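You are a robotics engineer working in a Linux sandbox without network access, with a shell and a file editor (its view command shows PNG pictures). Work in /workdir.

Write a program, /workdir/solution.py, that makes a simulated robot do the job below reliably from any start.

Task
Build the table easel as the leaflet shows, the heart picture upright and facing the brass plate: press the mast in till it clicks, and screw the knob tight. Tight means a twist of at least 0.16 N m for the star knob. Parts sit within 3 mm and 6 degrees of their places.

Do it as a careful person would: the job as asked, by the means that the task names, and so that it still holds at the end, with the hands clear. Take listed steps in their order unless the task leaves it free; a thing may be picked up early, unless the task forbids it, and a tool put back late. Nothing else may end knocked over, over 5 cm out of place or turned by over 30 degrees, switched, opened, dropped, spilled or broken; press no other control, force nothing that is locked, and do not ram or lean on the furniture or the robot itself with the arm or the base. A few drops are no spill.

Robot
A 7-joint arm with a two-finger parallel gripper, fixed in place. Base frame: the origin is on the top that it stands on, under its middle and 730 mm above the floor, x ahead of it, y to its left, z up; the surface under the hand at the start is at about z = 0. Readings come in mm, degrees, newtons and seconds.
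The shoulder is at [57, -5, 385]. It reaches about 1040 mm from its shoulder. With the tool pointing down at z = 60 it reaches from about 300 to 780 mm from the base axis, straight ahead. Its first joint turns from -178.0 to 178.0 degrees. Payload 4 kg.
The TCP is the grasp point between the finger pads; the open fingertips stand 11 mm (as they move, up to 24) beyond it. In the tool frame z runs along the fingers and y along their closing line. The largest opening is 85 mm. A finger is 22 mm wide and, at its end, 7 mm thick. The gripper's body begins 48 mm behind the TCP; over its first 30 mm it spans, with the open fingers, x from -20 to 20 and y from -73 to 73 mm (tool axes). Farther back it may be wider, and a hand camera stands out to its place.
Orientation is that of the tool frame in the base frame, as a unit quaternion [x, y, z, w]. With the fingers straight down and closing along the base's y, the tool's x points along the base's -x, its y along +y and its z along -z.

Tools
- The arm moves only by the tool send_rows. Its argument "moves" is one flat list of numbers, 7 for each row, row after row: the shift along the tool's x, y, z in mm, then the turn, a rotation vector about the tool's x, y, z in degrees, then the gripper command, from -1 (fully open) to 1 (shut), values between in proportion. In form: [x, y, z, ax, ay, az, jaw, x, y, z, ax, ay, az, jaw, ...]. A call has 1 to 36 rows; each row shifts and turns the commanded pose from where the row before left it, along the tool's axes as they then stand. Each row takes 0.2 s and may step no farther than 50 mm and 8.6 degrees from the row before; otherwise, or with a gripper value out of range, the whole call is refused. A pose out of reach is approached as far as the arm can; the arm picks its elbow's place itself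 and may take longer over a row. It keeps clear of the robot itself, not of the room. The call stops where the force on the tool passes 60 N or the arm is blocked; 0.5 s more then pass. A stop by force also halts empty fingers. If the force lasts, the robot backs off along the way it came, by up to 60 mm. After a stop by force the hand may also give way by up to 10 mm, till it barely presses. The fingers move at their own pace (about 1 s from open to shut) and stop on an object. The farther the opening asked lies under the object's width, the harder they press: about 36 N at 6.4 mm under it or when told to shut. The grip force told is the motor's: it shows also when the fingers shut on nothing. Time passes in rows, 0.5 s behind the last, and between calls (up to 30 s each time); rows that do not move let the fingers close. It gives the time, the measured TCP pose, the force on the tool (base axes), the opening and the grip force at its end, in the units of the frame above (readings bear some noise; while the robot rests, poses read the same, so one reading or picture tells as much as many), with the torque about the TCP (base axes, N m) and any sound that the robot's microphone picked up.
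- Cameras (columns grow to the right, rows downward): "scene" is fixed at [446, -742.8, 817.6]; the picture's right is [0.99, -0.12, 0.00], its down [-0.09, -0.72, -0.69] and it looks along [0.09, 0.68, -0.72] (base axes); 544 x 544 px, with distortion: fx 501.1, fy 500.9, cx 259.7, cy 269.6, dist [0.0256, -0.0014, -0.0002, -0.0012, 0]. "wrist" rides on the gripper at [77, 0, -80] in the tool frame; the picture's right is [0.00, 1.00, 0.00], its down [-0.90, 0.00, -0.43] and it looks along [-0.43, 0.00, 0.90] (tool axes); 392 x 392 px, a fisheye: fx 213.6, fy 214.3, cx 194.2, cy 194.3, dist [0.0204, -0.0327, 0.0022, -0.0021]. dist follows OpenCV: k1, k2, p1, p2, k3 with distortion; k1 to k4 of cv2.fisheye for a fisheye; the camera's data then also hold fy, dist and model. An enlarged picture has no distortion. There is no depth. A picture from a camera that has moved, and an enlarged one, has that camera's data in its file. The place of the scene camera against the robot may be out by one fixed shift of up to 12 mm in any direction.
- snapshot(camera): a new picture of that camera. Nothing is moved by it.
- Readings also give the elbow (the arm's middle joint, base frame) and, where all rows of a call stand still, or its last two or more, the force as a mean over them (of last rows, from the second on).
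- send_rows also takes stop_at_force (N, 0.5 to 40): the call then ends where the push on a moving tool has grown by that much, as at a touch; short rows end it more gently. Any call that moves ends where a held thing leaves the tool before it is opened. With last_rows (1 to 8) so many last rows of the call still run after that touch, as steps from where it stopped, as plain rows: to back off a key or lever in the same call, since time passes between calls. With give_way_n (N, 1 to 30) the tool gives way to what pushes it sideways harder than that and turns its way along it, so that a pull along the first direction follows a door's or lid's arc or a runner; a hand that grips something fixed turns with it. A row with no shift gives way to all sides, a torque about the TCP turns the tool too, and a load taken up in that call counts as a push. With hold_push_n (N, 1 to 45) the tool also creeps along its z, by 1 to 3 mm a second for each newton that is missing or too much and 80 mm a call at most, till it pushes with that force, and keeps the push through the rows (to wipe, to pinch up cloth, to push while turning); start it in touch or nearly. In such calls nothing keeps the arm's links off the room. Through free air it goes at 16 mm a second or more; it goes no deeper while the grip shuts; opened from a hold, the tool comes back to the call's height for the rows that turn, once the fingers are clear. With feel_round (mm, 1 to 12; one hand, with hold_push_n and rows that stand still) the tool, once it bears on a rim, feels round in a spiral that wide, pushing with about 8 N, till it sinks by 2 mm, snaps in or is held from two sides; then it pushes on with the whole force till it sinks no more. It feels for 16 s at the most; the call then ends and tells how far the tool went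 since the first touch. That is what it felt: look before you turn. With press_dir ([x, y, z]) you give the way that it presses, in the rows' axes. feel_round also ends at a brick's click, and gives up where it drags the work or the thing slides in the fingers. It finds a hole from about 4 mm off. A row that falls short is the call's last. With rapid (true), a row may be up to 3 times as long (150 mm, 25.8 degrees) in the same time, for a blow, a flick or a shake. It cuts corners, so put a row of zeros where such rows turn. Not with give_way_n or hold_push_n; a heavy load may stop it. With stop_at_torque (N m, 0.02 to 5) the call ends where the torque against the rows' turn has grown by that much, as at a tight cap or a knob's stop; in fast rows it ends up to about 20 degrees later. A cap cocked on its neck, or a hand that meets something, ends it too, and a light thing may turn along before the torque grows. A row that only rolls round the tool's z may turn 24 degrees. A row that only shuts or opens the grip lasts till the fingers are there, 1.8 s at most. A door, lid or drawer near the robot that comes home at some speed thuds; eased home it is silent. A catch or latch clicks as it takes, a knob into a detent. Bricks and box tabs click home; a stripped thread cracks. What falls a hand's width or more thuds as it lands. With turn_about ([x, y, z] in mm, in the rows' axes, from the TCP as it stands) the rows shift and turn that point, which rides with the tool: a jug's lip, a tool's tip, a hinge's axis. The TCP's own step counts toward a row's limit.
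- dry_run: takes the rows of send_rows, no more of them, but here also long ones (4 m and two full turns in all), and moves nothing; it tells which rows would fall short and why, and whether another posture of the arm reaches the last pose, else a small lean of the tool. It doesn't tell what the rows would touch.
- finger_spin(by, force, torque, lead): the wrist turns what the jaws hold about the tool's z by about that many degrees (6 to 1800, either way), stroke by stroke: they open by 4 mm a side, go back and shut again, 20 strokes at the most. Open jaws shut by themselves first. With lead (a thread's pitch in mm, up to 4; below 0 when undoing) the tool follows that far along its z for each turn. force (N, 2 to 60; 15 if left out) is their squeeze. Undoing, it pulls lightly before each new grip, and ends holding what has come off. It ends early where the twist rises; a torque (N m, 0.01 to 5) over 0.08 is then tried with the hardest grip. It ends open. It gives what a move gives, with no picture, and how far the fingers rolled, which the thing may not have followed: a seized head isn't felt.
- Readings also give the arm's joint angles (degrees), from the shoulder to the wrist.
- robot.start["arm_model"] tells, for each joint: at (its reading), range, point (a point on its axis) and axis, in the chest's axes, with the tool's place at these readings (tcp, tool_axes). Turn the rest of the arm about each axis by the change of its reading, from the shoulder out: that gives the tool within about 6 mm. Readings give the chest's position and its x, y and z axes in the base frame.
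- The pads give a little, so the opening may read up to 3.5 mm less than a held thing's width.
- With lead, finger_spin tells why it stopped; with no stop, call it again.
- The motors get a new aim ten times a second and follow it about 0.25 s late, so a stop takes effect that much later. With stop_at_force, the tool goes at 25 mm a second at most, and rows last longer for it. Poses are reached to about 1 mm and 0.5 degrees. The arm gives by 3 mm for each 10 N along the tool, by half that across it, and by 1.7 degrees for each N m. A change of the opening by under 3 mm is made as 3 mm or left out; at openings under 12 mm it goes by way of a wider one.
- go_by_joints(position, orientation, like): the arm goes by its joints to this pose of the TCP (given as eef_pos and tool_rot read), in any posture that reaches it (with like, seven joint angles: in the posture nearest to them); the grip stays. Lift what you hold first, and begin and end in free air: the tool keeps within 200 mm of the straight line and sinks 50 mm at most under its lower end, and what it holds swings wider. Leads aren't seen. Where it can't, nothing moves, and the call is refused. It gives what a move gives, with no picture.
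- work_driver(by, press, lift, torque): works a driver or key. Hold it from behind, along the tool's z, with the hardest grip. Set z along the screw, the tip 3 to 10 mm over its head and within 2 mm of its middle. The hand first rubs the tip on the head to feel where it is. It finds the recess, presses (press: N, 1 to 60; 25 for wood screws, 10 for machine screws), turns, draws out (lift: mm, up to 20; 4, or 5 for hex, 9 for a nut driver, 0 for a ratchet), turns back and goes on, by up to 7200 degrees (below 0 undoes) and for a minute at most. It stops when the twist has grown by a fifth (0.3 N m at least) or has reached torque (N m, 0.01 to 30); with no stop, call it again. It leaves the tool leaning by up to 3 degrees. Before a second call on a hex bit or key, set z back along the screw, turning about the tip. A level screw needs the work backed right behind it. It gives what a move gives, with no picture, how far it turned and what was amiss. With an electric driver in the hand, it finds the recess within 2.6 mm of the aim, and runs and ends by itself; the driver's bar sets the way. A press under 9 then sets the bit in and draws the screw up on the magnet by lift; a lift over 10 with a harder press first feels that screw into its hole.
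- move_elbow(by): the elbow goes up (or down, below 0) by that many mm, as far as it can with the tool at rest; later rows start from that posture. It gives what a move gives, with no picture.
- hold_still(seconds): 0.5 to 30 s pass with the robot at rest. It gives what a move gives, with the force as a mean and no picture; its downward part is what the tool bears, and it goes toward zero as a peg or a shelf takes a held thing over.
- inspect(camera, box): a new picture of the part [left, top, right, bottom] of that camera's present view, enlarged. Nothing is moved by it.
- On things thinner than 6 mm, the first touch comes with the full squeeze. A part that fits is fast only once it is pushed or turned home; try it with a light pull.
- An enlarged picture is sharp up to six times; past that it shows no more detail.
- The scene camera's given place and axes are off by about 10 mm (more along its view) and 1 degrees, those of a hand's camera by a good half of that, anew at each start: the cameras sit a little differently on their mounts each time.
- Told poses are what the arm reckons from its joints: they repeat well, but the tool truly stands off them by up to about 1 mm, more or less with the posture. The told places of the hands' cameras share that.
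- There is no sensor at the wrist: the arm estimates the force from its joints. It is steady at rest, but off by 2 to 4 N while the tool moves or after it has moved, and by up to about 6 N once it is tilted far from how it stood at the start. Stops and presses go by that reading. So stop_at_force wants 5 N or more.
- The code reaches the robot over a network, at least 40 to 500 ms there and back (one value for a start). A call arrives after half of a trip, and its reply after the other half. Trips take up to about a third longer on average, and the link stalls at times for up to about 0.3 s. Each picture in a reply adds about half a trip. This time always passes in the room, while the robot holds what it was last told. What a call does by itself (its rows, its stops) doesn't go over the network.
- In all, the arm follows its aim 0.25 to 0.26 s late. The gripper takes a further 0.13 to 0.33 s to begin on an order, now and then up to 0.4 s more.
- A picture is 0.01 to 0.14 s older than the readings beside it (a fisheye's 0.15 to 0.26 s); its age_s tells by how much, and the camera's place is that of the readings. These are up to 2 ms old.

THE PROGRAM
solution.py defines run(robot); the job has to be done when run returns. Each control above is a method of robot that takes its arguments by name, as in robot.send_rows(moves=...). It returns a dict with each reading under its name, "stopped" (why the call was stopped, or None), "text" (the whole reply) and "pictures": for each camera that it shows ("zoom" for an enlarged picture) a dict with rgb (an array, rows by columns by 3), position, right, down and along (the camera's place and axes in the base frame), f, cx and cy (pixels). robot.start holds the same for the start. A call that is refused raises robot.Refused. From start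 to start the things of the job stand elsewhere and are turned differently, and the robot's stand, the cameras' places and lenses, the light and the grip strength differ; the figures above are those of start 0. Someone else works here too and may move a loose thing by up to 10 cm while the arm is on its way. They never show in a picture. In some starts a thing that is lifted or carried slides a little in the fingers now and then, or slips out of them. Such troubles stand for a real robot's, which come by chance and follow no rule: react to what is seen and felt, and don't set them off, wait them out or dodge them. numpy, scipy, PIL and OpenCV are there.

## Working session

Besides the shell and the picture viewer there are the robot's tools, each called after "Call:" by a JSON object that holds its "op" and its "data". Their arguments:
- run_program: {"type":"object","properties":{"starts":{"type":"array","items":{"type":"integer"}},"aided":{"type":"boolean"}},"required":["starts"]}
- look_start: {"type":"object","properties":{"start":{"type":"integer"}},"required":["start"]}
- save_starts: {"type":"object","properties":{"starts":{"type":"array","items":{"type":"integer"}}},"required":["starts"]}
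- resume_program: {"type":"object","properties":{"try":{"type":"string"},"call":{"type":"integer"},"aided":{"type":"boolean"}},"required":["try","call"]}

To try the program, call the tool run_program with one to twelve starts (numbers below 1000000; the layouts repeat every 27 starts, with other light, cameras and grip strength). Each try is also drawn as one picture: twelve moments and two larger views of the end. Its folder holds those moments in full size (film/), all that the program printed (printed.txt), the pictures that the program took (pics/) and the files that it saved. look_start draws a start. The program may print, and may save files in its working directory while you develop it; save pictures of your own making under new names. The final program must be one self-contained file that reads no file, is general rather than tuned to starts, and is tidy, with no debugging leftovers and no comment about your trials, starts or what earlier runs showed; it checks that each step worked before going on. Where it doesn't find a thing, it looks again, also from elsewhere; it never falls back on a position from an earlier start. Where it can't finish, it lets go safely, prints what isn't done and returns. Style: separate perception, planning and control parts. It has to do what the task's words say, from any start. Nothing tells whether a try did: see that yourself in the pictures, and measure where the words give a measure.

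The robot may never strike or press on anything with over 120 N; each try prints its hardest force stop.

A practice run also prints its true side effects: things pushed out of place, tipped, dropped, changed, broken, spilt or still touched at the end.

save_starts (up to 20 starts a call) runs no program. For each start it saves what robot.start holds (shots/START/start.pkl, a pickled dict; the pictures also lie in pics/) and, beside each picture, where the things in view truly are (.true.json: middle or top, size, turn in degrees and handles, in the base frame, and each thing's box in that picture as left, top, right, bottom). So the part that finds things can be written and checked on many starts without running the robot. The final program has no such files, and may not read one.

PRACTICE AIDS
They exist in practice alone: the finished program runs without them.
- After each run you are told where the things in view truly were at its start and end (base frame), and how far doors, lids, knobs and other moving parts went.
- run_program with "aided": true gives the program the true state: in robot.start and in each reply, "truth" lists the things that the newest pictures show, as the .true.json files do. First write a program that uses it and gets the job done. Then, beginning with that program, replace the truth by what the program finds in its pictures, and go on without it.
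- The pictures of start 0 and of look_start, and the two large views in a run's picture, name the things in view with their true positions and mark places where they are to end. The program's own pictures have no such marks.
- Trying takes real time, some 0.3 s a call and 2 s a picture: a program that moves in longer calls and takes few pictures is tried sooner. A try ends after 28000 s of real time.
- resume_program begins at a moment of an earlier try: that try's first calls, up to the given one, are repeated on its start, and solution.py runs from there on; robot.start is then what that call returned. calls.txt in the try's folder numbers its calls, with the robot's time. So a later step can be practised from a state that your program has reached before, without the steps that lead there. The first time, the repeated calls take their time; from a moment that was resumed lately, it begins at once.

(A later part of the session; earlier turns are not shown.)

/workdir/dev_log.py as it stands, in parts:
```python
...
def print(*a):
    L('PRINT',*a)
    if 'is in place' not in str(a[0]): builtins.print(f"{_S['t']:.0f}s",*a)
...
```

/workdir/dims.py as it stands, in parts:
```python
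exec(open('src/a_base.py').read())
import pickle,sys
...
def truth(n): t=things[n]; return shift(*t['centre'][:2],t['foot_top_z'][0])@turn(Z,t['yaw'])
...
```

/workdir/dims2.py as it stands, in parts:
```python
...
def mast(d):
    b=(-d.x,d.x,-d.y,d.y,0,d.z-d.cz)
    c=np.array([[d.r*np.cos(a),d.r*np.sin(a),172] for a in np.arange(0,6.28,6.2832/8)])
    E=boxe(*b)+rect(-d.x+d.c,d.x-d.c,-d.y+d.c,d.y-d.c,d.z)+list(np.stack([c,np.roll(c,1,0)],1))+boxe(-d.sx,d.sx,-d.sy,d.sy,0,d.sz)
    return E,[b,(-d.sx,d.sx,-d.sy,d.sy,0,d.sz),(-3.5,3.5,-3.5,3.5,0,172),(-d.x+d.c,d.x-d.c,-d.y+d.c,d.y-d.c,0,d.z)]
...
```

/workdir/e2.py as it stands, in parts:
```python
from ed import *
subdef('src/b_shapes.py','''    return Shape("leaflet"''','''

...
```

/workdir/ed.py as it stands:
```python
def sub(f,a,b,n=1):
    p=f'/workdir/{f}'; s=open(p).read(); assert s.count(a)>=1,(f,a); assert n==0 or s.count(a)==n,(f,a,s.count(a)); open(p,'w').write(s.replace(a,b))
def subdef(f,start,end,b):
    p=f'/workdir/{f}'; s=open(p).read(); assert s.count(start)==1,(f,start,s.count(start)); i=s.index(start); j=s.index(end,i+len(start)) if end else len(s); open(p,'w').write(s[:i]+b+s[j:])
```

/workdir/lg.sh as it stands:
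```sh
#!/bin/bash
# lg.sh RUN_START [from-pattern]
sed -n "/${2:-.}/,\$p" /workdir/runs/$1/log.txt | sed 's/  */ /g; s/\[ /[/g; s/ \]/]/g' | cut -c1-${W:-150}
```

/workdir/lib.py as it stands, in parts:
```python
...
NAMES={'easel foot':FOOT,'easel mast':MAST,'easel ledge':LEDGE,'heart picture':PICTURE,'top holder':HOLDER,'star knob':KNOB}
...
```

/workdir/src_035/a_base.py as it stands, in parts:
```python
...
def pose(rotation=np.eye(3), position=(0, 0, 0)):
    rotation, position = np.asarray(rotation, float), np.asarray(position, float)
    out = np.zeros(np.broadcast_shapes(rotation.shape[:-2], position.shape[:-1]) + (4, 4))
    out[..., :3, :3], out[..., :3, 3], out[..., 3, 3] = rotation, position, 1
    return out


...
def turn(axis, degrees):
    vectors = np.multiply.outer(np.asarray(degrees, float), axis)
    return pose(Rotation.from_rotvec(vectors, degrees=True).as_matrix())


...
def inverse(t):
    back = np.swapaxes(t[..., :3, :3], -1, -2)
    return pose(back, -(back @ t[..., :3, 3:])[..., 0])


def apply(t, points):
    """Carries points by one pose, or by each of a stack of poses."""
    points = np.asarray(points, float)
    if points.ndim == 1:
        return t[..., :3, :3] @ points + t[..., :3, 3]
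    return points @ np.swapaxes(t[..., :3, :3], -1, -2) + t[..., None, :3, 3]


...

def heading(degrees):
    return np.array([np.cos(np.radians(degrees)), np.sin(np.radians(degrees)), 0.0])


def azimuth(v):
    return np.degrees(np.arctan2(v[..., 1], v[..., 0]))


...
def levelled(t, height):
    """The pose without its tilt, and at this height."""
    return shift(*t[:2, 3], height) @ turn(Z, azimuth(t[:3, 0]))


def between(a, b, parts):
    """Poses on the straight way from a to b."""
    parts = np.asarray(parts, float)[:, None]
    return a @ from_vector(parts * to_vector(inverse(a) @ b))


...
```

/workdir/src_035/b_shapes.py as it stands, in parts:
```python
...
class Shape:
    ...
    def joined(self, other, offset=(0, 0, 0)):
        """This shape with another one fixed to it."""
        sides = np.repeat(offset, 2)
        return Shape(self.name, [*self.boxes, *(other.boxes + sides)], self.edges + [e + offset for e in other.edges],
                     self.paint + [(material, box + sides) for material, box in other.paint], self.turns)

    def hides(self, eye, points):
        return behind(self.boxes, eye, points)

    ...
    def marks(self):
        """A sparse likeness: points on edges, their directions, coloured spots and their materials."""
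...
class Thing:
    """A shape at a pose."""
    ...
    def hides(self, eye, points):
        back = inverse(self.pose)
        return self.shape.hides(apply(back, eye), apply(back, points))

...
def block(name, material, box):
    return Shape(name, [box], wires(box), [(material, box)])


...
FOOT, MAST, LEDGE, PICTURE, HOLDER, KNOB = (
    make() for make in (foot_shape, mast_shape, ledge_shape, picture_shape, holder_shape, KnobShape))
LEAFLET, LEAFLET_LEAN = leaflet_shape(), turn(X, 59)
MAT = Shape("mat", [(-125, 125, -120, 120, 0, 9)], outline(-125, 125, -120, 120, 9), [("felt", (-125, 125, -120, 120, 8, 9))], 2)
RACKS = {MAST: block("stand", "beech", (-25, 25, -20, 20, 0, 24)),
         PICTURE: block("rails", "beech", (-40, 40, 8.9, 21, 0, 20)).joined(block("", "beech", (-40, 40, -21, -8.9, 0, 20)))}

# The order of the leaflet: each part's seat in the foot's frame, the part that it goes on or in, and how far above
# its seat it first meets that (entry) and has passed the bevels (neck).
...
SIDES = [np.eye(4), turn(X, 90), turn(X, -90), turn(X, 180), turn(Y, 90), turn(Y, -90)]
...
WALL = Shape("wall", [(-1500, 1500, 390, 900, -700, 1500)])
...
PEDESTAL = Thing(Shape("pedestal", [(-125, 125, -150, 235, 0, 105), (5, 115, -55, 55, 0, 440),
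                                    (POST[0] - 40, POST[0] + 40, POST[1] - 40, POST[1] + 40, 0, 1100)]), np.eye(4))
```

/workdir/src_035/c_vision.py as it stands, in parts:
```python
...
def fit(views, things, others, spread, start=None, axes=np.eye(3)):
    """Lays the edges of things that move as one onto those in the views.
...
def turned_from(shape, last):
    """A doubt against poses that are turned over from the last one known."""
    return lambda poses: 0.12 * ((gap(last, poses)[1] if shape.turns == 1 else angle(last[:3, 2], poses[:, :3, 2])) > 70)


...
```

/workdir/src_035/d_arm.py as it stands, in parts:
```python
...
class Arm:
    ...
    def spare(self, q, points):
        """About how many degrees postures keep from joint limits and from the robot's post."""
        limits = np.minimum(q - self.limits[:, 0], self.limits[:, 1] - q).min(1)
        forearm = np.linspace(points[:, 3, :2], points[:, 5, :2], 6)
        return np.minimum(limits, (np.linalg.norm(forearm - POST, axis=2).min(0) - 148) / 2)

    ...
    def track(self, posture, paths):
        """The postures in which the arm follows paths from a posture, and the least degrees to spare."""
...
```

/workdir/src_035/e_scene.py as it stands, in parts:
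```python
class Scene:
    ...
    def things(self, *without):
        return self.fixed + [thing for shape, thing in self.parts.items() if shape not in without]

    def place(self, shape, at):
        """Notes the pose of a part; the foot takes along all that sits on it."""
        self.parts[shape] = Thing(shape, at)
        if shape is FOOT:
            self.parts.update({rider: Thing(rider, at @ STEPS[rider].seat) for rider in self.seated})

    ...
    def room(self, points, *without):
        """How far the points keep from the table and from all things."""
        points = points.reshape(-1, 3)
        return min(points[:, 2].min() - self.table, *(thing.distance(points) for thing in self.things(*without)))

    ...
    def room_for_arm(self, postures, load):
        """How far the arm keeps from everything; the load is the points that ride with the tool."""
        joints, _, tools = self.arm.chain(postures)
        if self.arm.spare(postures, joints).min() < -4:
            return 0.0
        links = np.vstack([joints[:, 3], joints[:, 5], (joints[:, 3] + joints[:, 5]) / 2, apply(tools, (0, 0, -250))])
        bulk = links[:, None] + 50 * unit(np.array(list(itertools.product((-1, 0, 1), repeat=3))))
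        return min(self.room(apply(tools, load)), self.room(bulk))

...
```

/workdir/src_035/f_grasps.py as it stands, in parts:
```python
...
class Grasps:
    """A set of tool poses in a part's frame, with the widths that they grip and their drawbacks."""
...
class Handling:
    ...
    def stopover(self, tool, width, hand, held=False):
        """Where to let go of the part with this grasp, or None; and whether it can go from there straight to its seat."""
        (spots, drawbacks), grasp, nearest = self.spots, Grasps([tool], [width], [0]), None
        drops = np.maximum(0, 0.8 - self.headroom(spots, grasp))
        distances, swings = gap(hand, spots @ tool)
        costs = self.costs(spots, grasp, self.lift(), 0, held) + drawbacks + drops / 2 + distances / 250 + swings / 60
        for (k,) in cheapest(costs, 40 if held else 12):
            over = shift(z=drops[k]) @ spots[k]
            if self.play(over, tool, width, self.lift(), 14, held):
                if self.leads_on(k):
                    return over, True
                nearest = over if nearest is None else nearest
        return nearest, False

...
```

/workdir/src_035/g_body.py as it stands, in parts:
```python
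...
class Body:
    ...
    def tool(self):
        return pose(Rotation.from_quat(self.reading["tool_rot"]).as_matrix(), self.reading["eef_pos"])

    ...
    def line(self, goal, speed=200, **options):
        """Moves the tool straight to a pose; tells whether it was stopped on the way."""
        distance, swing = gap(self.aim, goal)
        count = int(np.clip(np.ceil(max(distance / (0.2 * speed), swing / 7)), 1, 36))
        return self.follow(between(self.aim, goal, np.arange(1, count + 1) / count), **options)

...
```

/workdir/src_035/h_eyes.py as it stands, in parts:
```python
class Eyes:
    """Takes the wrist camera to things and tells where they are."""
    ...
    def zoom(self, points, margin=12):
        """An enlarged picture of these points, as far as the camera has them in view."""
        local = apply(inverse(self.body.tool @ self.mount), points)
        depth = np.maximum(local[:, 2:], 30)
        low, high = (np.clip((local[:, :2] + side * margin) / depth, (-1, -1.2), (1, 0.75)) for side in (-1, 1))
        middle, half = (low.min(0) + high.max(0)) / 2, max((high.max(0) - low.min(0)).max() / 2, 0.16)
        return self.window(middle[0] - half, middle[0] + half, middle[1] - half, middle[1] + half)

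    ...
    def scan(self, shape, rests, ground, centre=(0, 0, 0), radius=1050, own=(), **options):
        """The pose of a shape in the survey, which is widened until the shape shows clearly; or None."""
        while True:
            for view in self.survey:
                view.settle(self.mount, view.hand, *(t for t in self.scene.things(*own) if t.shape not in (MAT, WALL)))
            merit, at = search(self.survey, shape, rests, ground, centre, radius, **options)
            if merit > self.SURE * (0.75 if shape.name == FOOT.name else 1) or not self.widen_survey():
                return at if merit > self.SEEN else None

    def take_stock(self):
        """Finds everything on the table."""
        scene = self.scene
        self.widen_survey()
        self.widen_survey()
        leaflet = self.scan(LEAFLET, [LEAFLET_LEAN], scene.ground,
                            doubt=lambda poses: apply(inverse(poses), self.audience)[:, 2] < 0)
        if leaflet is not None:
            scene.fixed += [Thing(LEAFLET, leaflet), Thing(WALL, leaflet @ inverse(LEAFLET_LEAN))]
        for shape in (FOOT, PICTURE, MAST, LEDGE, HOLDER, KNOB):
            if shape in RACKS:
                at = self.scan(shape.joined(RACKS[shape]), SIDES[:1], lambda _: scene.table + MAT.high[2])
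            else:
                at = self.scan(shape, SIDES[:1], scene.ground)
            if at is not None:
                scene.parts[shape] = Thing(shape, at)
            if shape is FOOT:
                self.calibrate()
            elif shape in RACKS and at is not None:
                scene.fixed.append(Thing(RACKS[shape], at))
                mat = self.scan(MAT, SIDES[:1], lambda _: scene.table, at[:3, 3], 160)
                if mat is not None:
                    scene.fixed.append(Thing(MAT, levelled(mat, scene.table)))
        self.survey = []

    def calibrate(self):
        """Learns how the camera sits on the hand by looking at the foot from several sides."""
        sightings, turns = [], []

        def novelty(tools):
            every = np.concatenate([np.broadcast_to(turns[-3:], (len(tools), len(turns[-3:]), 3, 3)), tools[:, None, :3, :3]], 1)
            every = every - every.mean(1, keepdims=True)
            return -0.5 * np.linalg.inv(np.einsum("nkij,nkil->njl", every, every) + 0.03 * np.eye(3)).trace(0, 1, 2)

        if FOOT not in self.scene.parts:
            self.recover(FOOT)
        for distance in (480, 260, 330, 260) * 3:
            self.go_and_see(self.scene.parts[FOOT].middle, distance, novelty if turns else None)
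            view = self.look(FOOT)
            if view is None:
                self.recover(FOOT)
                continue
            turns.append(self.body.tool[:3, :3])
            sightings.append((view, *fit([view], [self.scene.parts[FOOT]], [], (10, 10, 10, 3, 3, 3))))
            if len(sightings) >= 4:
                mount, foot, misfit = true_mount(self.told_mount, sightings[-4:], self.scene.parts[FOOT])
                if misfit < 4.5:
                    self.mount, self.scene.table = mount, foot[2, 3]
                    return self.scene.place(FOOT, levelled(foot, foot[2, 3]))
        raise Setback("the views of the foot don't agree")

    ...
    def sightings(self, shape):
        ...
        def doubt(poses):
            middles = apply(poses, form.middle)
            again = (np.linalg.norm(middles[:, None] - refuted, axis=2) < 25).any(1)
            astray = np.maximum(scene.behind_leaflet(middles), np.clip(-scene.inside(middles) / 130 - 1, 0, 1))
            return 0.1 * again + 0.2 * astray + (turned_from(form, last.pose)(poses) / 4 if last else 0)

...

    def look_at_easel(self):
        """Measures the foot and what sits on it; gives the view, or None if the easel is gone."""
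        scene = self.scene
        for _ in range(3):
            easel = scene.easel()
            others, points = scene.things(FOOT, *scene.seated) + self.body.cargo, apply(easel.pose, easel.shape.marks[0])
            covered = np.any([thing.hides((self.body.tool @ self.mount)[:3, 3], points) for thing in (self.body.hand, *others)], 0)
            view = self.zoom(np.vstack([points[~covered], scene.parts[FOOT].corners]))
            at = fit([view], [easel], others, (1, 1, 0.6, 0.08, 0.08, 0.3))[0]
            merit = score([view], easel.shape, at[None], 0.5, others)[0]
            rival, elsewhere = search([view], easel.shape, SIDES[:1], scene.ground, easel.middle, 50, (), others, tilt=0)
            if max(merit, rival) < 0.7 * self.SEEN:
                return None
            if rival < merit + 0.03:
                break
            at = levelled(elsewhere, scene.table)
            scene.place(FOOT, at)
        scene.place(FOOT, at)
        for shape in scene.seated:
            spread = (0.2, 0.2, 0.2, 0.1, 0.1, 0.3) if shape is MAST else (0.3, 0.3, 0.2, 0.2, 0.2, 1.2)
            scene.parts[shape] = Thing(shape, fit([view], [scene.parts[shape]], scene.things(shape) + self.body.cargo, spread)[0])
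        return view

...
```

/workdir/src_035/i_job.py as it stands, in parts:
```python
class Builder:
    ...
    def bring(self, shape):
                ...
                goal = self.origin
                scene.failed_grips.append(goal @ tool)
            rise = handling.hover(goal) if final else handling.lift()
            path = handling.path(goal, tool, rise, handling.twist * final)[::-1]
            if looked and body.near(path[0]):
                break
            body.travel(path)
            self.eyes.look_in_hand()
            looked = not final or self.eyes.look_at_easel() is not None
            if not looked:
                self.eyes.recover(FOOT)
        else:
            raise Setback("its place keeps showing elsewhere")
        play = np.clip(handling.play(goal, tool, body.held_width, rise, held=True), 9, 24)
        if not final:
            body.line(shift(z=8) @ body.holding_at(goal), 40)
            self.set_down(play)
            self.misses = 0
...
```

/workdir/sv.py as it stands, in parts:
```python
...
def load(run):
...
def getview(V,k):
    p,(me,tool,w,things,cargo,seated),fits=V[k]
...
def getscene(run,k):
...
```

```bash
cd /workdir && export OMP_NUM_THREADS=1 OPENBLAS_NUM_THREADS=1 && sed -n 252,283p src/b_shapes.py && python3 - <<'E'
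from ed import *
sub('src/e_scene.py','''        if self.arm.spare(postures, joints).min() < -4:
''','''        spare = self.arm.spare(postures, joints)
        if spare.min() < min(-4, spare[0] - 1):
''')
sub('src/e_scene.py','''"""How far the arm keeps from everything; the load is the points that ride with the tool."""''','''"""How far the arm keeps from everything on a way; the load is the points that ride with the tool."""''')
sub('src/h_eyes.py','''(0.75 if shape.name == FOOT.name else 1)''','''(0.75 if shape.name in (FOOT.name, MAT.name) else 1)''')
subdef('src/h_eyes.py','        for shape in (FOOT, PICTURE, MAST, LEDGE, HOLDER, KNOB):','    def calibrate','''        self.note(FOOT, self.scan(FOOT, SIDES[:1], scene.ground))
        self.calibrate()
        self.find_boards()
        for shape in (LEDGE, HOLDER, KNOB):
            self.note(shape, self.scan(shape, SIDES[:1], scene.ground))
        self.survey = []

    def note(self, shape, at):
        if at is not None:
            self.scene.place(shape, at)

    def find_boards(self):
        """Finds the two mats, and on them the racks with the picture and the mast."""
        scene, mats = self.scene, np.zeros((0, 4, 4))
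        for _ in RACKS:
            mat = self.scan(MAT, SIDES[:1], lambda _: scene.table,
                            doubt=lambda poses: 0.3 * (nearest(poses[:, :3, 3], mats[:, :3, 3]) < 200))
            if mat is not None:
                mats = np.r_[mats, levelled(mat, scene.table) @ turn(Z, [0, 90, 180, 270])]
        for shape, rack in RACKS.items():
            sites = apply(mats, RACK_SITES[shape])
            at = self.scan(shape.joined(rack), SIDES[:1], lambda _: scene.table + MAT.high[2],
                           doubt=lambda poses: 0.1 * (nearest(poses[:, :3, 3], sites) > 16))
            if at is not None:
                scene.place(shape, at)
                scene.fixed.append(Thing(rack, at))
                scene.fixed += [Thing(MAT, mat) for mat in mats[nearest(sites, at[None, :3, 3]) < 30]]

''')
sub('src/h_eyes.py','again = (np.linalg.norm(middles[:, None] - refuted, axis=2) < 25).any(1)\n            astray','astray')
sub('src/h_eyes.py','return 0.1 * again + 0.2 * astray + (turned_from(form, last.pose)(poses) / 4 if last else 0)','''turned = turned_from(form, last.pose)(poses) / 4 if last else 0
            return 0.1 * (nearest(middles, refuted) < 25) + 0.2 * astray + turned''')
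sub('src/a_base.py','def heading(degrees):','''def nearest(points, others):
    """How far each of the points is from the nearest of the others."""
    return np.linalg.norm(points[:, None] - others, axis=2).min(1, initial=np.inf)


def heading(degrees):''')
sub('src/f_grasps.py','Grasps([tool], [width], [0]), None\n        drops','Grasps([tool], [width], [0]), None\n        drops')
sub('src/f_grasps.py','(spots, drawbacks), grasp, nearest = ','(spots, drawbacks), grasp, fallback = ')
sub('src/f_grasps.py','''                nearest = over if nearest is None else nearest
        return nearest, False''','''                fallback = over if fallback is None else fallback
        return fallback, False''')
subdef('src/b_shapes.py','RACKS = {','# The order of the leaflet','''RACKS = {PICTURE: block("rails", "beech", (-40, 40, 8.9, 21, 0, 20)).joined(block("", "beech", (-40, 40, -21, -8.9, 0, 20))),
         MAST: block("stand", "beech", (-25, 25, -20, 20, 0, 24))}
RACK_SITES = {PICTURE: (-20, -80, 9), MAST: (30, -75, 9)}

''')
sub('src/h_eyes.py','''            covered = np.any([thing.hides((self.body.tool @ self.mount)[:3, 3], points) for thing in (self.body.hand, *others)], 0)
            view = self.zoom(np.vstack([points[~covered], scene.parts[FOOT].corners]))
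''','''            view = self.zoom(np.vstack([points[~self.covered(points, self.body.tool)], scene.parts[FOOT].corners]))
''')
sub('src/h_eyes.py','''    def look_at_easel(self):''','''    def covered(self, points, tool):
        """Which points the hand, at this pose, and what it holds would hide from the camera."""
        move, eye = tool @ inverse(self.body.tool), (tool @ self.mount)[:3, 3]
        return np.any([Thing(t.shape, move @ t.pose).hides(eye, points) for t in (self.body.hand, *self.body.cargo)], 0)

    def look_past_cargo(self):
        """Measures the easel from a little aside, since the held part may hide it; tells whether it showed."""
        body, scene, here, easel = self.body, self.scene, self.body.aim, self.scene.easel()
        ways = np.array([between(here, pose(position=75 * heading(a) + 20 * Z) @ here, np.linspace(0.2, 1, 5))
                         for a in range(0, 360, 30)])
        least = min(12, scene.room(apply(here, body.load)) - 1)
        asides = [way[-1] for way, spare in zip(ways, body.arm.track(body.posture, ways)[1])
                  if spare > 3 and scene.room(apply(way, body.load)) > least]
        points = apply(easel.pose, easel.shape.marks[0])
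        body.line(min(asides, key=lambda tool: self.covered(points, tool).sum(), default=here), 100)
        view = self.look_at_easel()
        body.line(here, 100)
        return view is not None

    def look_at_easel(self):''')
sub('src/i_job.py','looked = not final or self.eyes.look_at_easel() is not None\n','looked = not final or self.eyes.look_at_easel() is not None or self.eyes.look_past_cargo()\n')
E
grep -n "nearest\b" src/*.py | grep -v '"""' ; cat lib.py | head -20
```

```text
CAMERA = np.array([77, 0, -80])


def fingertip(opening):
    """How far the fingers reach beyond the TCP; they swing on links 57 mm long."""
    return np.sqrt(57.15 ** 2 - (opening / 2 - 5.6) ** 2) - 33.15


# The ranges of log(red / green), of log(green / blue) and of log(brightness / brightness of the picture).
MATERIALS = {
    "beech": ((0.15, 0.45), (0.30, 0.80), (-1.2, 1.0)),
    "walnut": ((0.20, 0.60), (0.10, 0.40), (-2.0, -0.3)),
    "granite": ((-0.08, 0.15), (-0.08, 0.15), (-1.2, 0.3)),
    "yellow": ((0.00, 0.45), (0.45, 3.00), (-1.2, 1.0)),
    "red": ((0.45, 3.00), (-0.30, 0.40), (-2.0, 0.3)),
    "white": ((-0.08, 0.15), (-0.08, 0.15), (-0.4, 1.5)),
    "black": ((-0.08, 0.15), (-0.12, 0.10), (-3.0, -0.6)),
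    "dark": ((-0.08, 0.60), (-0.08, 0.80), (-3.0, -0.5)),
    "felt": ((-0.30, 0.00), (-0.05, 0.25), (-1.5, 0.3)),
}

FOOT, MAST, LEDGE, PICTURE, HOLDER, KNOB = (
    make() for make in (foot_shape, mast_shape, ledge_shape, picture_shape, holder_shape, KnobShape))
LEAFLET, LEAFLET_LEAN = leaflet_shape(), turn(X, 59)
MAT = Shape("mat", [(-125, 125, -120, 120, 0, 9)], outline(-125, 125, -120, 120, 9), [("felt", (-125, 125, -120, 120, 8, 9))], 2)
RACKS = {MAST: block("stand", "beech", (-25, 25, -20, 20, 0, 24)),
         PICTURE: block("rails", "beech", (-40, 40, 8.9, 21, 0, 20)).joined(block("", "beech", (-40, 40, -21, -8.9, 0, 20)))}

# The order of the leaflet: each part's seat in the foot's frame, the part that it goes on or in, and how far above
# its seat it first meets that (entry) and has passed the bevels (neck).
src/a_base.py:78:def nearest(points, others):
src/b_shapes.py:127:        return minimum_filter(table, (3, 3, 1), mode=("nearest", "wrap", "nearest"))
src/h_eyes.py:118:                            doubt=lambda poses: 0.3 * (nearest(poses[:, :3, 3], mats[:, :3, 3]) < 200))
src/h_eyes.py:124:                           doubt=lambda poses: 0.1 * (nearest(poses[:, :3, 3], sites) > 16))
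src/h_eyes.py:128:                scene.fixed += [Thing(MAT, mat) for mat in mats[nearest(sites, at[None, :3, 3]) < 30]]
src/h_eyes.py:193:            return 0.1 * (nearest(middles, refuted) < 25) + 0.2 * astray + turned
import glob,pickle,sys,time
for f in sorted(glob.glob('/workdir/'+__import__('os').environ.get('SRC','src')+'/[a-y]_*.py')): exec(compile(open(f).read(),f,'exec'))
from mont import mont
np.set_printoptions(precision=2,suppress=True,linewidth=170)
NAMES={'easel foot':FOOT,'easel mast':MAST,'easel ledge':LEDGE,'heart picture':PICTURE,'top holder':HOLDER,'star knob':KNOB}
def truepose(t):
    n=t['name']; T=shift(*t['centre'])@turn(Z,t['yaw'])
    if 'leaflet' in n: return T@shift(0,-95,-t['centre'][2])@LEAFLET_LEAN
    if 'board' in n: return T@shift(0,0,-t['centre'][2])
    return T@shift(*-NAMES[n].middle)
def draw(view,things,k=1.0,others=(),col=(0,255,0)):
    im=cv2.resize((255*(view.rgb[:,:,::-1]/255.)**.8*(0.5+0.5*view.open[...,None])).astype('u1'),None,fx=k,fy=k,interpolation=cv2.INTER_CUBIC)
    for t in things:
        if not t.shape.edges: continue
        P=apply(t.pose,along(np.array(t.shape.edges),4/view.project(t.middle)[1].clip(.2,8))[0]); P=P[~hidden(view,list(things)+list(others),P)]
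        for p in view.project(P)[0]:
            if np.abs(p).max()<2000: cv2.circle(im,tuple(np.round(((p+.5)*k-.5)*16).astype(int)),8,col,-1,cv2.LINE_AA,4)
    return im
```

```bash
cd /workdir && export OMP_NUM_THREADS=1 OPENBLAS_NUM_THREADS=1 && python3 - <<'E'
from ed import *
subdef('src/h_eyes.py','    def find_boards(self):','    def calibrate','''    def find_boards(self):
        """Finds the two mats, and on them the racks with the picture and the mast; a rack tells its mat's turn."""
        scene, mats = self.scene, np.zeros((0, 4, 4))
        for _ in RACKS:
            mat = self.scan(MAT, SIDES[:1], lambda _: scene.table,
                            doubt=lambda poses: 0.3 * (nearest(poses[:, :3, 3], mats[:, :3, 3]) < 200))
            if mat is not None:
                mats = np.r_[mats, mat @ turn(Z, [0, 90, 180, 270])]
        misfits = np.full(len(mats), np.inf)
        for shape, rack in RACKS.items():
            sites = apply(mats, RACK_SITES[shape])
            at = self.scan(shape.joined(rack), SIDES[:1], lambda _: scene.table + MAT.high[2],
                           doubt=lambda poses: 0.1 * (nearest(poses[:, :3, 3], sites) > 16))
            if at is not None:
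                scene.place(shape, at)
                scene.fixed.append(Thing(rack, at))
                misfits = np.minimum(misfits, np.linalg.norm(sites - at[:3, 3], axis=1))
        for turns, misfit in zip(mats.reshape(-1, 4, 4, 4), misfits.reshape(-1, 4)):
            mat = fit(self.survey, [Thing(MAT, turns[misfit.argmin()])], scene.things(), (5, 5, 0.5, 0.1, 0.1, 1))[0]
            scene.fixed.append(Thing(MAT, levelled(mat, scene.table)))

''')
E
cat > t41.py <<'E'
# offline survey: boards first, then the loose parts
from sv import *
import glob,time,types
runs=sys.argv[3:] or [d[5:] for d in sorted(glob.glob('runs/03[345]_start*')+glob.glob('runs/02[146]_start*'))][int(sys.argv[1])::int(sys.argv[2])]
_search=search
for run in runs:
    try: V=load(run); V[20]
    except Exception: continue
    k=next((k for k,v in enumerate(V) if v[1][4]),None)
    if k is None: continue
    sc,*_=getscene(run,k); me=V[k][1][0]; truth=V[7][1][5][1]
    sc.parts={FOOT:sc.parts[FOOT]}; sc.fixed=[t for t in sc.fixed if t.shape in (LEAFLET,WALL,PEDESTAL.shape)]; sc.seated=[]
    e=Eyes.__new__(Eyes); e.scene=sc; e.mount=me; e.survey=[getview(V,j)[0] for j in range(8)]; e.widen_survey=lambda:False
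    M=[]
    def search(*a,**k):
        m,at=_search(*a,**k); M.append(m); return m,at
    e.find_boards()
    for s in (LEDGE,HOLDER,KNOB): e.note(s,e.scan(s,SIDES[:1],sc.ground))
    s=' '.join(f'{m:.2f}' for m in M)+' |'
    for n,sh in NAMES.items():
        if n in truth and sh is not FOOT: s+=f" {np.linalg.norm(sc.parts[sh].middle-truth[n]['centre']):.0f}" if sh in sc.parts else ' -'
    s+=' |'
    for n in truth:
        if 'board' in n:
            t=min((t for t in sc.fixed if t.shape is MAT),key=lambda t:np.linalg.norm(t.middle-truth[n]['centre'])); s+=f" {np.linalg.norm((t.middle-truth[n]['centre'])[:2]):.0f}/{(azimuth(t.pose[:3,0])-truth[n]['yaw']+180)%360-180:.0f}"
    print(run,s,flush=True)
E
(timeout 560 python3 t41.py 0 2 > o1.txt &); timeout 560 python3 t41.py 1 2; sleep 5; cat o1.txt
```

```text
021_start30  | 2 2 1 2 2 | 2/0
021_start32  | 3 3 3 3 2 | 1/0
021_start44  | 0 0 1 1 1 |
021_start50  | 1 1 1 1 1 | 1/-0
024_start47  | 1 1 2 2 1 |
024_start63  | 2 2 2 1 3 |
024_start68  | 2 3 3 3 3 | 2/0
026_start52  | 1 2 1 2 1 | 2/0
026_start54  | 2 3 4 2 2 | 4/1
026_start56  | 2 2 3 4 2 | 2/0
033_start58  | 1 3 3 3 7 |
033_start60  | 4 3 3 2 2 | 2/-0
033_start62  | 0 1 1 1 1 | 1/0
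034_start58  | 1 14 2 2 7 |
034_start64  | 1 660 2 1 2 | 1/-0
034_start66  | 3 2 2 3 3 | 2/0
035_start70  | 1 1 2 5 1 | 1/0
035_start72  | 1 2 4 3 3 | 2/-0
035_start74  | 2 3 2 3 3 | 2/-0
035_start76  | 2 6 2 2 1 | 3/0
035_start78  | 2 1 2 1 3 | 1/-0
035_start80  | 3 3 2 1 2 | 2/-0
021_start29  | 1 1 2 3 1 | 1/-0
021_start31  | 1 1 2 1 9 | 1/-0
021_start35  | 3 3 6 6 2 | 1/-0
021_start49  | 1 7 1 2 1 | 2/1
024_start46  | 1 1 1 2 1 | 1/-0
024_start48  | 4 4 3 4 5 | 5/0
024_start67  | 2 2 2 2 1 | 1/-0
026_start51  | 1 0 2 1 2 |
026_start53  | 2 4 4 3 3 | 2/-0
026_start55  | 1 2 1 1 3 | 2/-1
033_start57  | 2 1 2 0 2 | 1/-0
033_start59  | 1 1 2 2 1 |
033_start61  | 1 1 2 2 2 | 4/0
034_start57  | 2 2 1 1 2 | 1/0
034_start61  | 2 2 3 3 2 | 3/0
034_start65  | 0 1 1 5 2 | 1/0
035_start71  | 1 1 2 2 674 |
035_start73  | 1 1 1 1 1 |
035_start75  | 1 2 1 1 2 |
035_start77  | 2 2 2 2 3 | 3/-0
035_start79  | 2 2 4 7 2 | 3/1
```

```bash
cd /workdir && export OMP_NUM_THREADS=1 OPENBLAS_NUM_THREADS=1 && python3 - <<'E'
from ed import *
sub('t41.py',"    e.find_boards()","    import lib; lib.search=search\n    e.find_boards()")
E
python3 t41.py 0 1 034_start64 035_start71 035_start74 034_start58; grep "search" runs/034_start64/log.txt | sed -n 7,16p | cut -c1-130;  grep "search" runs/035_start71/log.txt | sed -n 7,16p | cut -c1-130; echo; grep -h "search.*n=[0-9][0-9]\|search.*n=8" runs/035_start*/log.txt | awk '{ if ($1<150) print $3,$4,$5,$6,$7}' | grep -v "mat\|leaflet\|foot" | sed 's/v[0-9]* //' | awk '{printf "%s; ", $0} END {print ""}' | cut -c1-2500
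```

```text
034_start64 0.37 0.29 0.52 0.38 0.20 0.54 0.50 | 1 660 2 1 2 | 1/-0
035_start71 0.39 0.33 0.57 0.28 0.53 0.54 0.22 | 1 1 2 2 674 |
035_start74 0.53 0.44 0.55 0.21 0.33 0.42 0.49 | 2 3 2 3 3 | 2/-0
034_start58 0.44 0.43 0.50 0.24 0.42 0.55 0.46 | 1 14 2 2 7 |
   53   search foot n=1 v12 0.32 [541.9   9.2  32.2] err [-0.1 12.2  6.2] yaw 0.1 tilt 0.3/0 1s
   53   search picture n=8 v12 0.52 [765.1 148.9  66.8] err [-0.9 -0.1 -1.2] yaw -0.7 tilt 0.0/0 4s
   53   search mat n=8 v12 0.39 [758.5 231.    3.6]  3s
   53   search mast n=8 v12 0.38 [ 353.3 -185.8   94.5] err [-0.7 -0.8 -0.5] yaw 0.8 tilt 0.0/0 2s
   53   search mat n=8 v12 0.33 [ 277.9 -155.8    4. ]  1s
   71   search mat n=12 v16 0.41 [ 277.6 -156.1    4.1]  2s
   71   search ledge n=12 v16 0.17 [ 26.  336.    8.5] err [-183.   456.    -9.5] yaw -93.8 tilt 0.0/0 8s
   86   search ledge n=16 v20 0.44 [ 208.3 -119.5   17.5] err [-0.7  0.5 -0.5] yaw -0.4 tilt 0.0/0 9s
   86   search top holder n=16 v20 0.57 [804.1 234.3  17.6] err [-0.9  0.3 -0.4] yaw 0.2 tilt 0.0/0 8s
   86   search star knob n=16 v20 0.53 [ 424.1 -144.8   19. ] err [-0.9 -0.8 -1. ] yaw 0.9 tilt 0.0/0 3s
   52   search picture n=8 v11 0.57 [753.3 249.6  66.3] err [ 1.3 -0.4 -1.7] yaw -0.2 tilt 0.1/0 5s
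   52   search mat n=8 v11 0.46 [684.8 296.    3.5]  3s
   52   search mast n=8 v11 0.28 [ 348.1 -168.5   94.5] err [ 0.1  0.5 -0.5] yaw -0.4 tilt 0.0/0 3s
   72   search mast n=12 v15 0.34 [ 348.1 -168.4   94.4] err [ 0.1  0.6 -0.6] yaw -0.1 tilt 0.1/0 3s
   72   search mat n=12 v15 0.36 [ 272.7 -141.9    4.1]  2s
   72   search ledge n=12 v15 0.53 [362.9 -63.3  17.8] err [-0.1  0.7 -0.2] yaw -0.2 tilt 0.0/0 8s
   72   search top holder n=12 v15 0.49 [693.1 253.3  17.2] err [ 1.1  0.3 -0.8] yaw -0.2 tilt 0.0/0 7s
   72   search star knob n=12 v15 0.31 [754.2 201.4  19. ] err [570.2 362.4  -1. ] yaw -24.5 tilt 0.0/0 3s
  101   search star knob n=16 v19 0.48 [ 184.4 -161.9   18.9] err [ 0.4 -0.9 -1.1] yaw 0.4 tilt 0.0/0 3s
  111   search mast n=1 v20 0.50 [ 348.9 -169.    95.3] err [0.9 0.  0.3] yaw 0.0 tilt 0.3/0 1s

picture n=8 0.55 [456.7; mast n=8 0.35 [422.8; ledge n=8 0.58 [289.2; top holder n=8 0.49; star knob n=8 0.59; picture n=8 0.57 [753.3; mast n=8 0.28 [; mast n=12 0.34 [; ledge n=12 0.53 [362.9; top holder n=12 0.49; star knob n=12 0.31; star knob n=16 0.48; picture n=8 0.60 [759.4; mast n=8 0.37 [; ledge n=8 0.42 [; top holder n=8 0.49; star knob n=8 0.54; picture n=8 0.57 [432.; mast n=8 0.50 [; ledge n=8 0.59 [; top holder n=8 0.49; star knob n=8 0.59; picture n=8 0.55 [748.8; mast n=8 0.33 [; ledge n=8 0.15 [207.6; ledge n=12 0.18 [207.3; ledge n=16 0.30 [206.3; ledge n=20 0.30 [206.3; top holder n=20 0.47; star knob n=20 0.58; picture n=8 0.52 [737.7; mast n=8 0.36 [; ledge n=8 0.54 [371.8; top holder n=8 0.54; star knob n=8 0.60; picture n=8 0.46 [351.8; mast n=8 0.46 [; ledge n=8 0.45 [; top holder n=8 0.51; star knob n=8 0.56; picture n=20 0.62 [713.4; mast n=20 0.39 [; ledge n=20 0.54 [315.2; top holder n=20 0.49; star knob n=20 0.51; picture n=8 0.58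 [382.2; mast n=8 0.38 [; ledge n=8 0.51 [; top holder n=8 0.43; star knob n=8 0.59; picture n=12 0.57 [727.3; mast n=12 0.48 [; ledge n=12 0.54 [; top holder n=12 0.45; star knob n=12 0.59; picture n=8 0.60 [791.5; mast n=8 0.40 [; ledge n=8 0.42 [; top holder n=8 0.57; star knob n=8 0.53; 
```

```bash
cd /workdir && python3 - <<'E'
from ed import *
sub('src/h_eyes.py','doubt=lambda poses: 0.1 * (nearest(poses[:, :3, 3], sites) > 16))','doubt=lambda poses: 0.07 * np.sign(nearest(poses[:, :3, 3], sites) - 16))')
E
f(){ W=150 ./lg.sh $1 "$2" | grep -v "swing\|arrived\| low \|DEST" | head -$3; echo; }; f 035_start76 "mast is in place" 22; f 035_start76 "holder: it slipped" 42; f 035_start77 "holder: it slipped" 16; f 035_start80 "holder: it slipped" 18
```

```text
 162 PRINT The mast is in place.
 162 GRASP none
 177 search ledge n=1 v19 0.39 [865. -290.6 16.5] err [1. 0.4 0.5] yaw 0.0 tilt 16.7/17 1s
 177 way [911. -277. 473. 313.] 
 177 GRASP ledge [-0. 0. 16.] lean 51 w52.8 +24
 201 search ledge n=1 v20 0.46 [864.7 -290.1 16.6] err [0.7 0.9 0.6] yaw 0.0 tilt 16.5/17 1s
 201 way [905. -100. 500. 396.] 
 212 grip 58.1 23.5 [2.9, -0.8, 6.7] 
 216 PRINT The ledge: the fingers didn't shut on it.
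 216 GRASP ledge [30. -0. 12.] lean 51 w52.8 +32
 233 search ledge n=1 v21 0.46 [868.4 -289.7 16.5] err [0.4 0.3 0.5] yaw -0.3 tilt 12.0/12 1s
 233 way [930. -109. 499. 385.] 
 233 GRASP ledge [30. -0. 9.] lean 51 w52.8 +32
 247 grip 54.5 23.4 [0.1, -0.5, 2.4] 
 251 in hand v22 [4. 0.2 3.4 -0. -0.5 0.] 0.39 err [0.4 0.2 0.7] yaw -0.5 tilt 4.2/6
 263 helix off [0. 0.4 -0.9] F [-2.3 -2.1 2.7] 
 264 in hand v23 [-0. -0. -0.1 0. 0.2 -0.] 0.35 err [0.8 0.3 0.] yaw -9.4 tilt 89.8/89
 271 line 33 5.0 off [0.4 -0.1 25.6] 0.3 F [-1.6 -0.1 2.7] STOP 
 275 GRASP ledge [-40. 0. 12.] lean 60 w52.8 +32
 292 search ledge n=1 v24 0.52 [525.6 75.5 70.3] err [0.6 -0.5 0.3] yaw -152.8 tilt 89.9/90 2s
 292 way [653. -30. 356. 283.] 
 292 GRASP ledge [-40. 0. 12.] lean 60 w52.8 +32

 633 PRINT The top holder: it slipped out of the fingers.
 638 search top holder n=1 v52 0.47 [285.6 132.1 17.8] err [0.6 1.1 -0.2] yaw -0.6 tilt 0.0/0 3s
 647 search top holder n=1 v53 0.44 [285.4 131.5 17.4] err [0.4 0.5 -0.6] yaw -0.6 tilt 0.0/0 1s
 647 way [441. -273. 74. -231. 176. -476. -15. -499.] 
 647 GRASP top holder [0. 0. 12.] lean 15 w53 +32
 657 search top holder n=1 v54 0.47 [284.8 130.9 17.5] err [-0.2 -0.1 -0.5] yaw -0.5 tilt 0.0/0 1s
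 657 way [446. -333. 44. -304. 151. -555. -49. -598.] 
 668 grip 53.3 23.9 [-1.8, -2.0, 3.5] 
 671 in hand v55 [-0.1 -0.3 -0.4 -0. 0.5 0.] 0.56 err [0.4 -0.6 0.2] yaw 0.4 tilt 0.3/0
 693 in hand v56 [0. -0. -0. 0. -0.1 -0.] 0.53 err [0. 0.3 0.5] yaw 0.2 tilt 0.2/0
 693 easel v58 0.25 err [4.4 -0.3 0.4] yaw 0.1 tilt 0.0/0 mast [0. -0.1 0. -0. 0. -0.] ledge [0. 0. 0. 0. 0. 0.4] picture [-0.1 0. 0. -0. 0. 0.2]
 701 line 13 8.0 off [0.3 -0.2 0.3] 0.3 F [-0.1 0.8 4.3] 
 709 helix off [-1.6 -0.1 4.7] F [-3.5 2.3 12.3] 
 711 in hand v59 [0. -0. -0.1 -0. -0.2 0.] 0.50 err [0.6 1. 0.5] yaw 0.1 tilt 0.2/1
 713 line 7 off [1.8 -0.4 -4.5] 0.3 F [-0.2 0.1 2.] 
 715 line 0 8.0 off [0.5 -0.4 -0.1] 0.1 F [-1.5 0.2 2.5] STOP 
 717 in hand v60 [0.1 -0. -0.2 -0. -0.1 0.] 0.51 err [-0.1 0.7 0.1] yaw 0.1 tilt 0.0/1
 720 PRINT The top holder: it didn't go home.
 723 in hand v61 [-0.1 0. 0. 0. -0.4 -0.] 0.53 err [0.5 0.6 -0.3] yaw 0.2 tilt 0.6/1
 723 easel v62 0.18 err [4.3 0.1 0.6] yaw -0.1 tilt 0.1/0 mast [-0. -0.1 -0. -0.1 0. 0.] ledge [-0. 0.1 0. -0. -0. -1.3] picture [0.1 0.3 0. 0.2 -0. -
 729 line 13 8.0 off [-0.3 -0. -0.6] 0.4 F [1. -0.9 1.1] 
 737 helix off [-1.3 0.1 4.7] F [-4.5 1.4 9.8] 
 739 in hand v63 [-0. 0. 0.1 -0. 0.3 0.] 0.52 err [0.6 0.2 0.4] yaw 0.1 tilt 0.3/1
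 741 line 7 off [0.8 0.5 -4.1] 0.3 F [0.7 -0.5 0.5] 
 743 line 1 8.0 off [0.7 0.5 -0.2] 0.3 F [-0.2 -0.7 1.3] STOP 
 744 in hand v64 [0. -0.1 -0.1 -0. -0.3 0.] 0.50 err [0.9 0.8 -0.1] yaw 0.1 tilt 0.1/1
 748 PRINT The top holder: it didn't go home.
 750 in hand v65 [0. 0. -0. -0. -0.1 0.] 0.53 err [0.7 0. 0.] yaw 0.6 tilt 0.1/1
 750 easel v66 0.18 err [4.3 -0.3 0.5] yaw -0.2 tilt 0.1/0 mast [-0. -0.1 -0. 0. -0. -0.] ledge [-0.1 0.2 0. -0. -0. -0.1] picture [-0. 0.2 0. 0. -0. 
 757 line 14 8.0 off [0. -0.1 0.6] 0.2 F [-0.4 -0.8 0.1] 
 765 helix off [-1.1 -0.4 4.2] F [-4.2 2.9 8.4] 
 766 in hand v67 [-0.1 0. 0.2 -0. 0.2 -0.] 0.52 err [-0. 0. -0.1] yaw -0.0 tilt 0.1/1
 769 line 7 off [1.4 0.3 -3.] 0.2 F [0.7 0.7 -1.2] 
 770 line 1 8.0 off [0.1 0.7 -1.7] 0.3 F [-2.2 0.7 4.8] 
 778 helix off [-1.2 0.1 -3.2] F [-3.1 1.3 3.1] 
 780 in hand v68 [-0.1 -0. -0.7 0. -3.1 0.] 0.52 err [0.7 0.7 -0.7] yaw 0.5 tilt 3.3/5
 783 line 16 6.0 off [-1.4 0.5 10.] 1.9 F [-4.2 1.3 4.1] STOP 
 787 line 85 off [2.3 -0.1 0.4] 0.3 F [1. -0.9 0.6] 
 788 easel v69 0.15 err [3. 0.5 1.3] yaw -0.2 tilt 0.0/0 mast [-0. -0. 0. -0. -0. -0.1] ledge [0. -0. 0. 0. -0. -1.8] picture [-0. 0.1 -0. -0. 0.1 -2.
 788 sits v70 True [1.8 0.4 -1.3 0.2 0.6 -1.3] 0.55 err [-0.1 -0.2 -0.] yaw -0.5 tilt 0.6/2
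 788 PRINT The top holder is in place.
 788 GRASP star knob [0. 0. 14.] lean 0 w32 +32

 424 PRINT The top holder: it slipped out of the fingers.
 428 search top holder n=1 v53 0.48 [593.5 136.5 17.2] err [0.5 0.5 -0.8] yaw -0.1 tilt 0.0/0 3s
 440 search top holder n=1 v54 0.33 [593.3 136.1 17.3] err [0.3 0.1 -0.7] yaw -0.0 tilt 0.0/0 2s
 440 search top holder n=1L v54 0.28 [593.3 136. 17.2] err [0.3 -0. -0.8] yaw 0.2 tilt 0.9/0 6s
 440 way [482. -221. 86. -199. 276. -479. 23. -482.] 
 440 GRASP top holder [0. 0. 9.] lean 0 w53 +32
 457 search top holder n=1 v55 0.50 [592.9 136.3 17.1] err [-0.1 0.3 -0.9] yaw 0.0 tilt 0.0/0 1s
 457 way [473. -150. 95. -192. 253. -349. 65. -316.] 
 466 line 85 12.0 off [4. -0.9 5.8] 1.1 F [2.5 -2.2 6.] 
 467 PRINT The top holder: the hand met something on the way to it.
 467 GRASP top holder [0. 0. 12.] lean 15 w53 +32
 473 search top holder n=1 v56 0.02 [626.9 132.8 17.3] err [-27.1 21.8 -0.7] yaw -15.5 tilt 0.0/0 1s
 479 search top holder n=1 v57 0.49 [654.6 111.5 17.2] err [0.6 0.5 -0.8] yaw -0.0 tilt 0.0/0 3s
 489 search top holder n=1 v58 0.32 [654.4 111. 17.5] err [0.4 -0. -0.5] yaw 0.4 tilt 0.0/0 2s
 489 search top holder n=1L v58 0.19 [654.3 110.4 17.9] err [0.3 -0.6 -0.1] yaw -179.1 tilt 7.0/0 6s
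 489 way [484. -233. 81. -186. 270. -476. 15. -486.] 

 297 PRINT The top holder: it slipped out of the fingers.
 304 search top holder n=1 v37 0.55 [708.9 246.3 18.1] err [-0.1 0.3 0.1] yaw -0.3 tilt 0.0/0 3s
 316 search top holder n=1 v38 0.38 [709.2 246.2 18.1] err [0.2 0.2 0.1] yaw -0.4 tilt 0.0/0 1s
 316 search top holder n=1L v38 0.41 [708.7 246.1 16.7] err [-0.3 0.1 -1.3] yaw -0.3 tilt 0.4/0 6s
 316 way [431. -194. 60. -168. 139. -448. -10. -484.] 
 316 GRASP top holder [0. 0. 12.] lean 0 w53 +32
 330 search top holder n=1 v39 0.60 [709.2 246.4 18.1] err [0.2 0.4 0.1] yaw -0.2 tilt 0.0/0 1s
 330 way [482. -224. 82. -186. 233. -340. 30. -382.] 
 340 grip 0.0 28.0 [-0.3, 0.7, -0.8] 
 344 PRINT The top holder: the fingers didn't shut on it.
 344 GRASP top holder [0. 0. 12.] lean 15 w53 +32
 349 search top holder n=1 v40 0.00 None 0s
 355 search top holder n=1 v41 0.46 [775.6 295.9 18.1] err [-0.4 0.9 0.1] yaw 0.2 tilt 0.0/0 3s
 363 search top holder n=1 v42 0.45 [774.9 296. 17.8] err [-1.1 1. -0.2] yaw 0.5 tilt 0.0/0 1s
 363 way [457. -364. 13. -364. 214. -602. -17. -610.] 
 363 GRASP top holder [0. 0. 12.] lean 15 w53 +32
 371 search top holder n=1 v43 0.54 [775. 295.6 18.2] err [-1. 0.6 0.2] yaw 0.2 tilt 0.0/0 1s
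 371 way [471. -426. 37. -397. 203. -627. -18. -641.] 
```

```bash
cd /workdir && export OMP_NUM_THREADS=1 OPENBLAS_NUM_THREADS=1 && W=230 ./lg.sh 035_start76 | grep "easel v\|sits"; python3 sv.py 035_start76 57r 58 70
```

```text
 135 easel v15 0.33 err [0.3 0.2 0.3] yaw -0.3 tilt 0.0/0
 162 easel v17 0.32 err [0.5 0.3 0.4] yaw -0.3 tilt 0.1/0
 162 sits v18 True [-2.6 -0. -0.5 -0.1 1. -0.6] 0.47 err [1.4 0.2 -0.1] yaw 0.1 tilt 0.9/0
 322 easel v27 0.39 err [0.5 -0.3 -0.5] yaw -0.4 tilt 0.1/0 mast [0. -0.1 0. 0. 0. -0.]
 386 easel v32 0.35 err [0.6 0.2 -0.9] yaw -0.4 tilt 0.1/0 mast [-0. -0.1 -0. -0. 0. -0.]
 416 easel v34 0.28 err [0.5 0.8 -0.6] yaw -0.5 tilt 0.1/0 mast [-0. -0. 0. 0. 0. -0.]
 416 sits v35 True [0.2 -0.2 -0. 0.5 -0.4 -0.2] 0.48 err [-0.7 0.7 -0.5] yaw -0.7 tilt 0.7/0
 562 easel v45 0.29 err [1. -0. -0.1] yaw -0.5 tilt 0.1/0 mast [0. 0. 0. -0. -0. -0.] ledge [-0.2 0.2 0.1 -0. -0. -1.8]
 598 easel v48 0.16 err [0.7 -0. -0.1] yaw -0.7 tilt 0.2/0 mast [0. -0. -0. 0. 0. -0.] ledge [-0.2 0. -0. 0. 0. -2.3]
 598 sits v49 True [-1.7 -0.5 -0. -0.5 0.3 -2.1] 0.53 err [0.1 0.2 -0.6] yaw 0.3 tilt 0.5/0
 693 easel v58 0.25 err [4.4 -0.3 0.4] yaw 0.1 tilt 0.0/0 mast [0. -0.1 0. -0. 0. -0.] ledge [0. 0. 0. 0. 0. 0.4] picture [-0.1 0. 0. -0. 0. 0.2]
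 723 easel v62 0.18 err [4.3 0.1 0.6] yaw -0.1 tilt 0.1/0 mast [-0. -0.1 -0. -0.1 0. 0.] ledge [-0. 0.1 0. -0. -0. -1.3] picture [0.1 0.3 0. 0.2 -0. -1.3]
 750 easel v66 0.18 err [4.3 -0.3 0.5] yaw -0.2 tilt 0.1/0 mast [-0. -0.1 -0. 0. -0. -0.] ledge [-0.1 0.2 0. -0. -0. -0.1] picture [-0. 0.2 0. 0. -0. -0.2]
 788 easel v69 0.15 err [3. 0.5 1.3] yaw -0.2 tilt 0.0/0 mast [-0. -0. 0. -0. -0. -0.1] ledge [0. -0. 0. 0. -0. -1.8] picture [-0. 0.1 -0. -0. 0.1 -2.1]
 788 sits v70 True [1.8 0.4 -1.3 0.2 0.6 -1.3] 0.55 err [-0.1 -0.2 -0.] yaw -0.5 tilt 0.6/2
 820 easel v74 0.32 err [1.8 -0.2 1.5] yaw -0.6 tilt 0.0/0 mast [0. 0. -0. 0. -0. -0.1] ledge [0.5 0.3 -0. -0. -0. -1.6] picture [-0.3 0.3 -0. 0.1 -0. -1.6] top holder [0.4 0.1 -0. -0. -0. -0.8]
 837 easel v75 0.28 err [0.4 0.1 0.5] yaw -1.9 tilt 0.1/0 mast [0. 0. 0. 0. 0. 0.1] ledge [0.2 -0.2 -0. -0. 0. -0.6] picture [-0.3 -0.1 -0.1 0.1 0.1 -0.6] top holder [0. 0.2 -0. -0.1 0. 0.2]
 837 sits v76 True [0.6 -0.2 -0.2 -0. -0.4 10.8] 0.58 err [0.6 0.3 -0.7] yaw -0.1 tilt 0.5/0
 1040 easel v77 0.29 err [0.6 -0. -0.1] yaw -2.1 tilt 0.0/0 mast [-0. 0. -0. -0. 0. 0.] ledge [-0.1 -0. 0. -0. 0. -0.4] picture [-0.6 -0.1 -0. 0.1 0.1 -0.1] top holder [0.4 0.1 -0.1 -0.1 0. 0.3]
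 1040 sits v78 True [0.6 -0.2 0. -1. -0.3 63.7] 0.49 err [0.3 0.2 0.4] yaw 0.6 tilt 1.0/0
```

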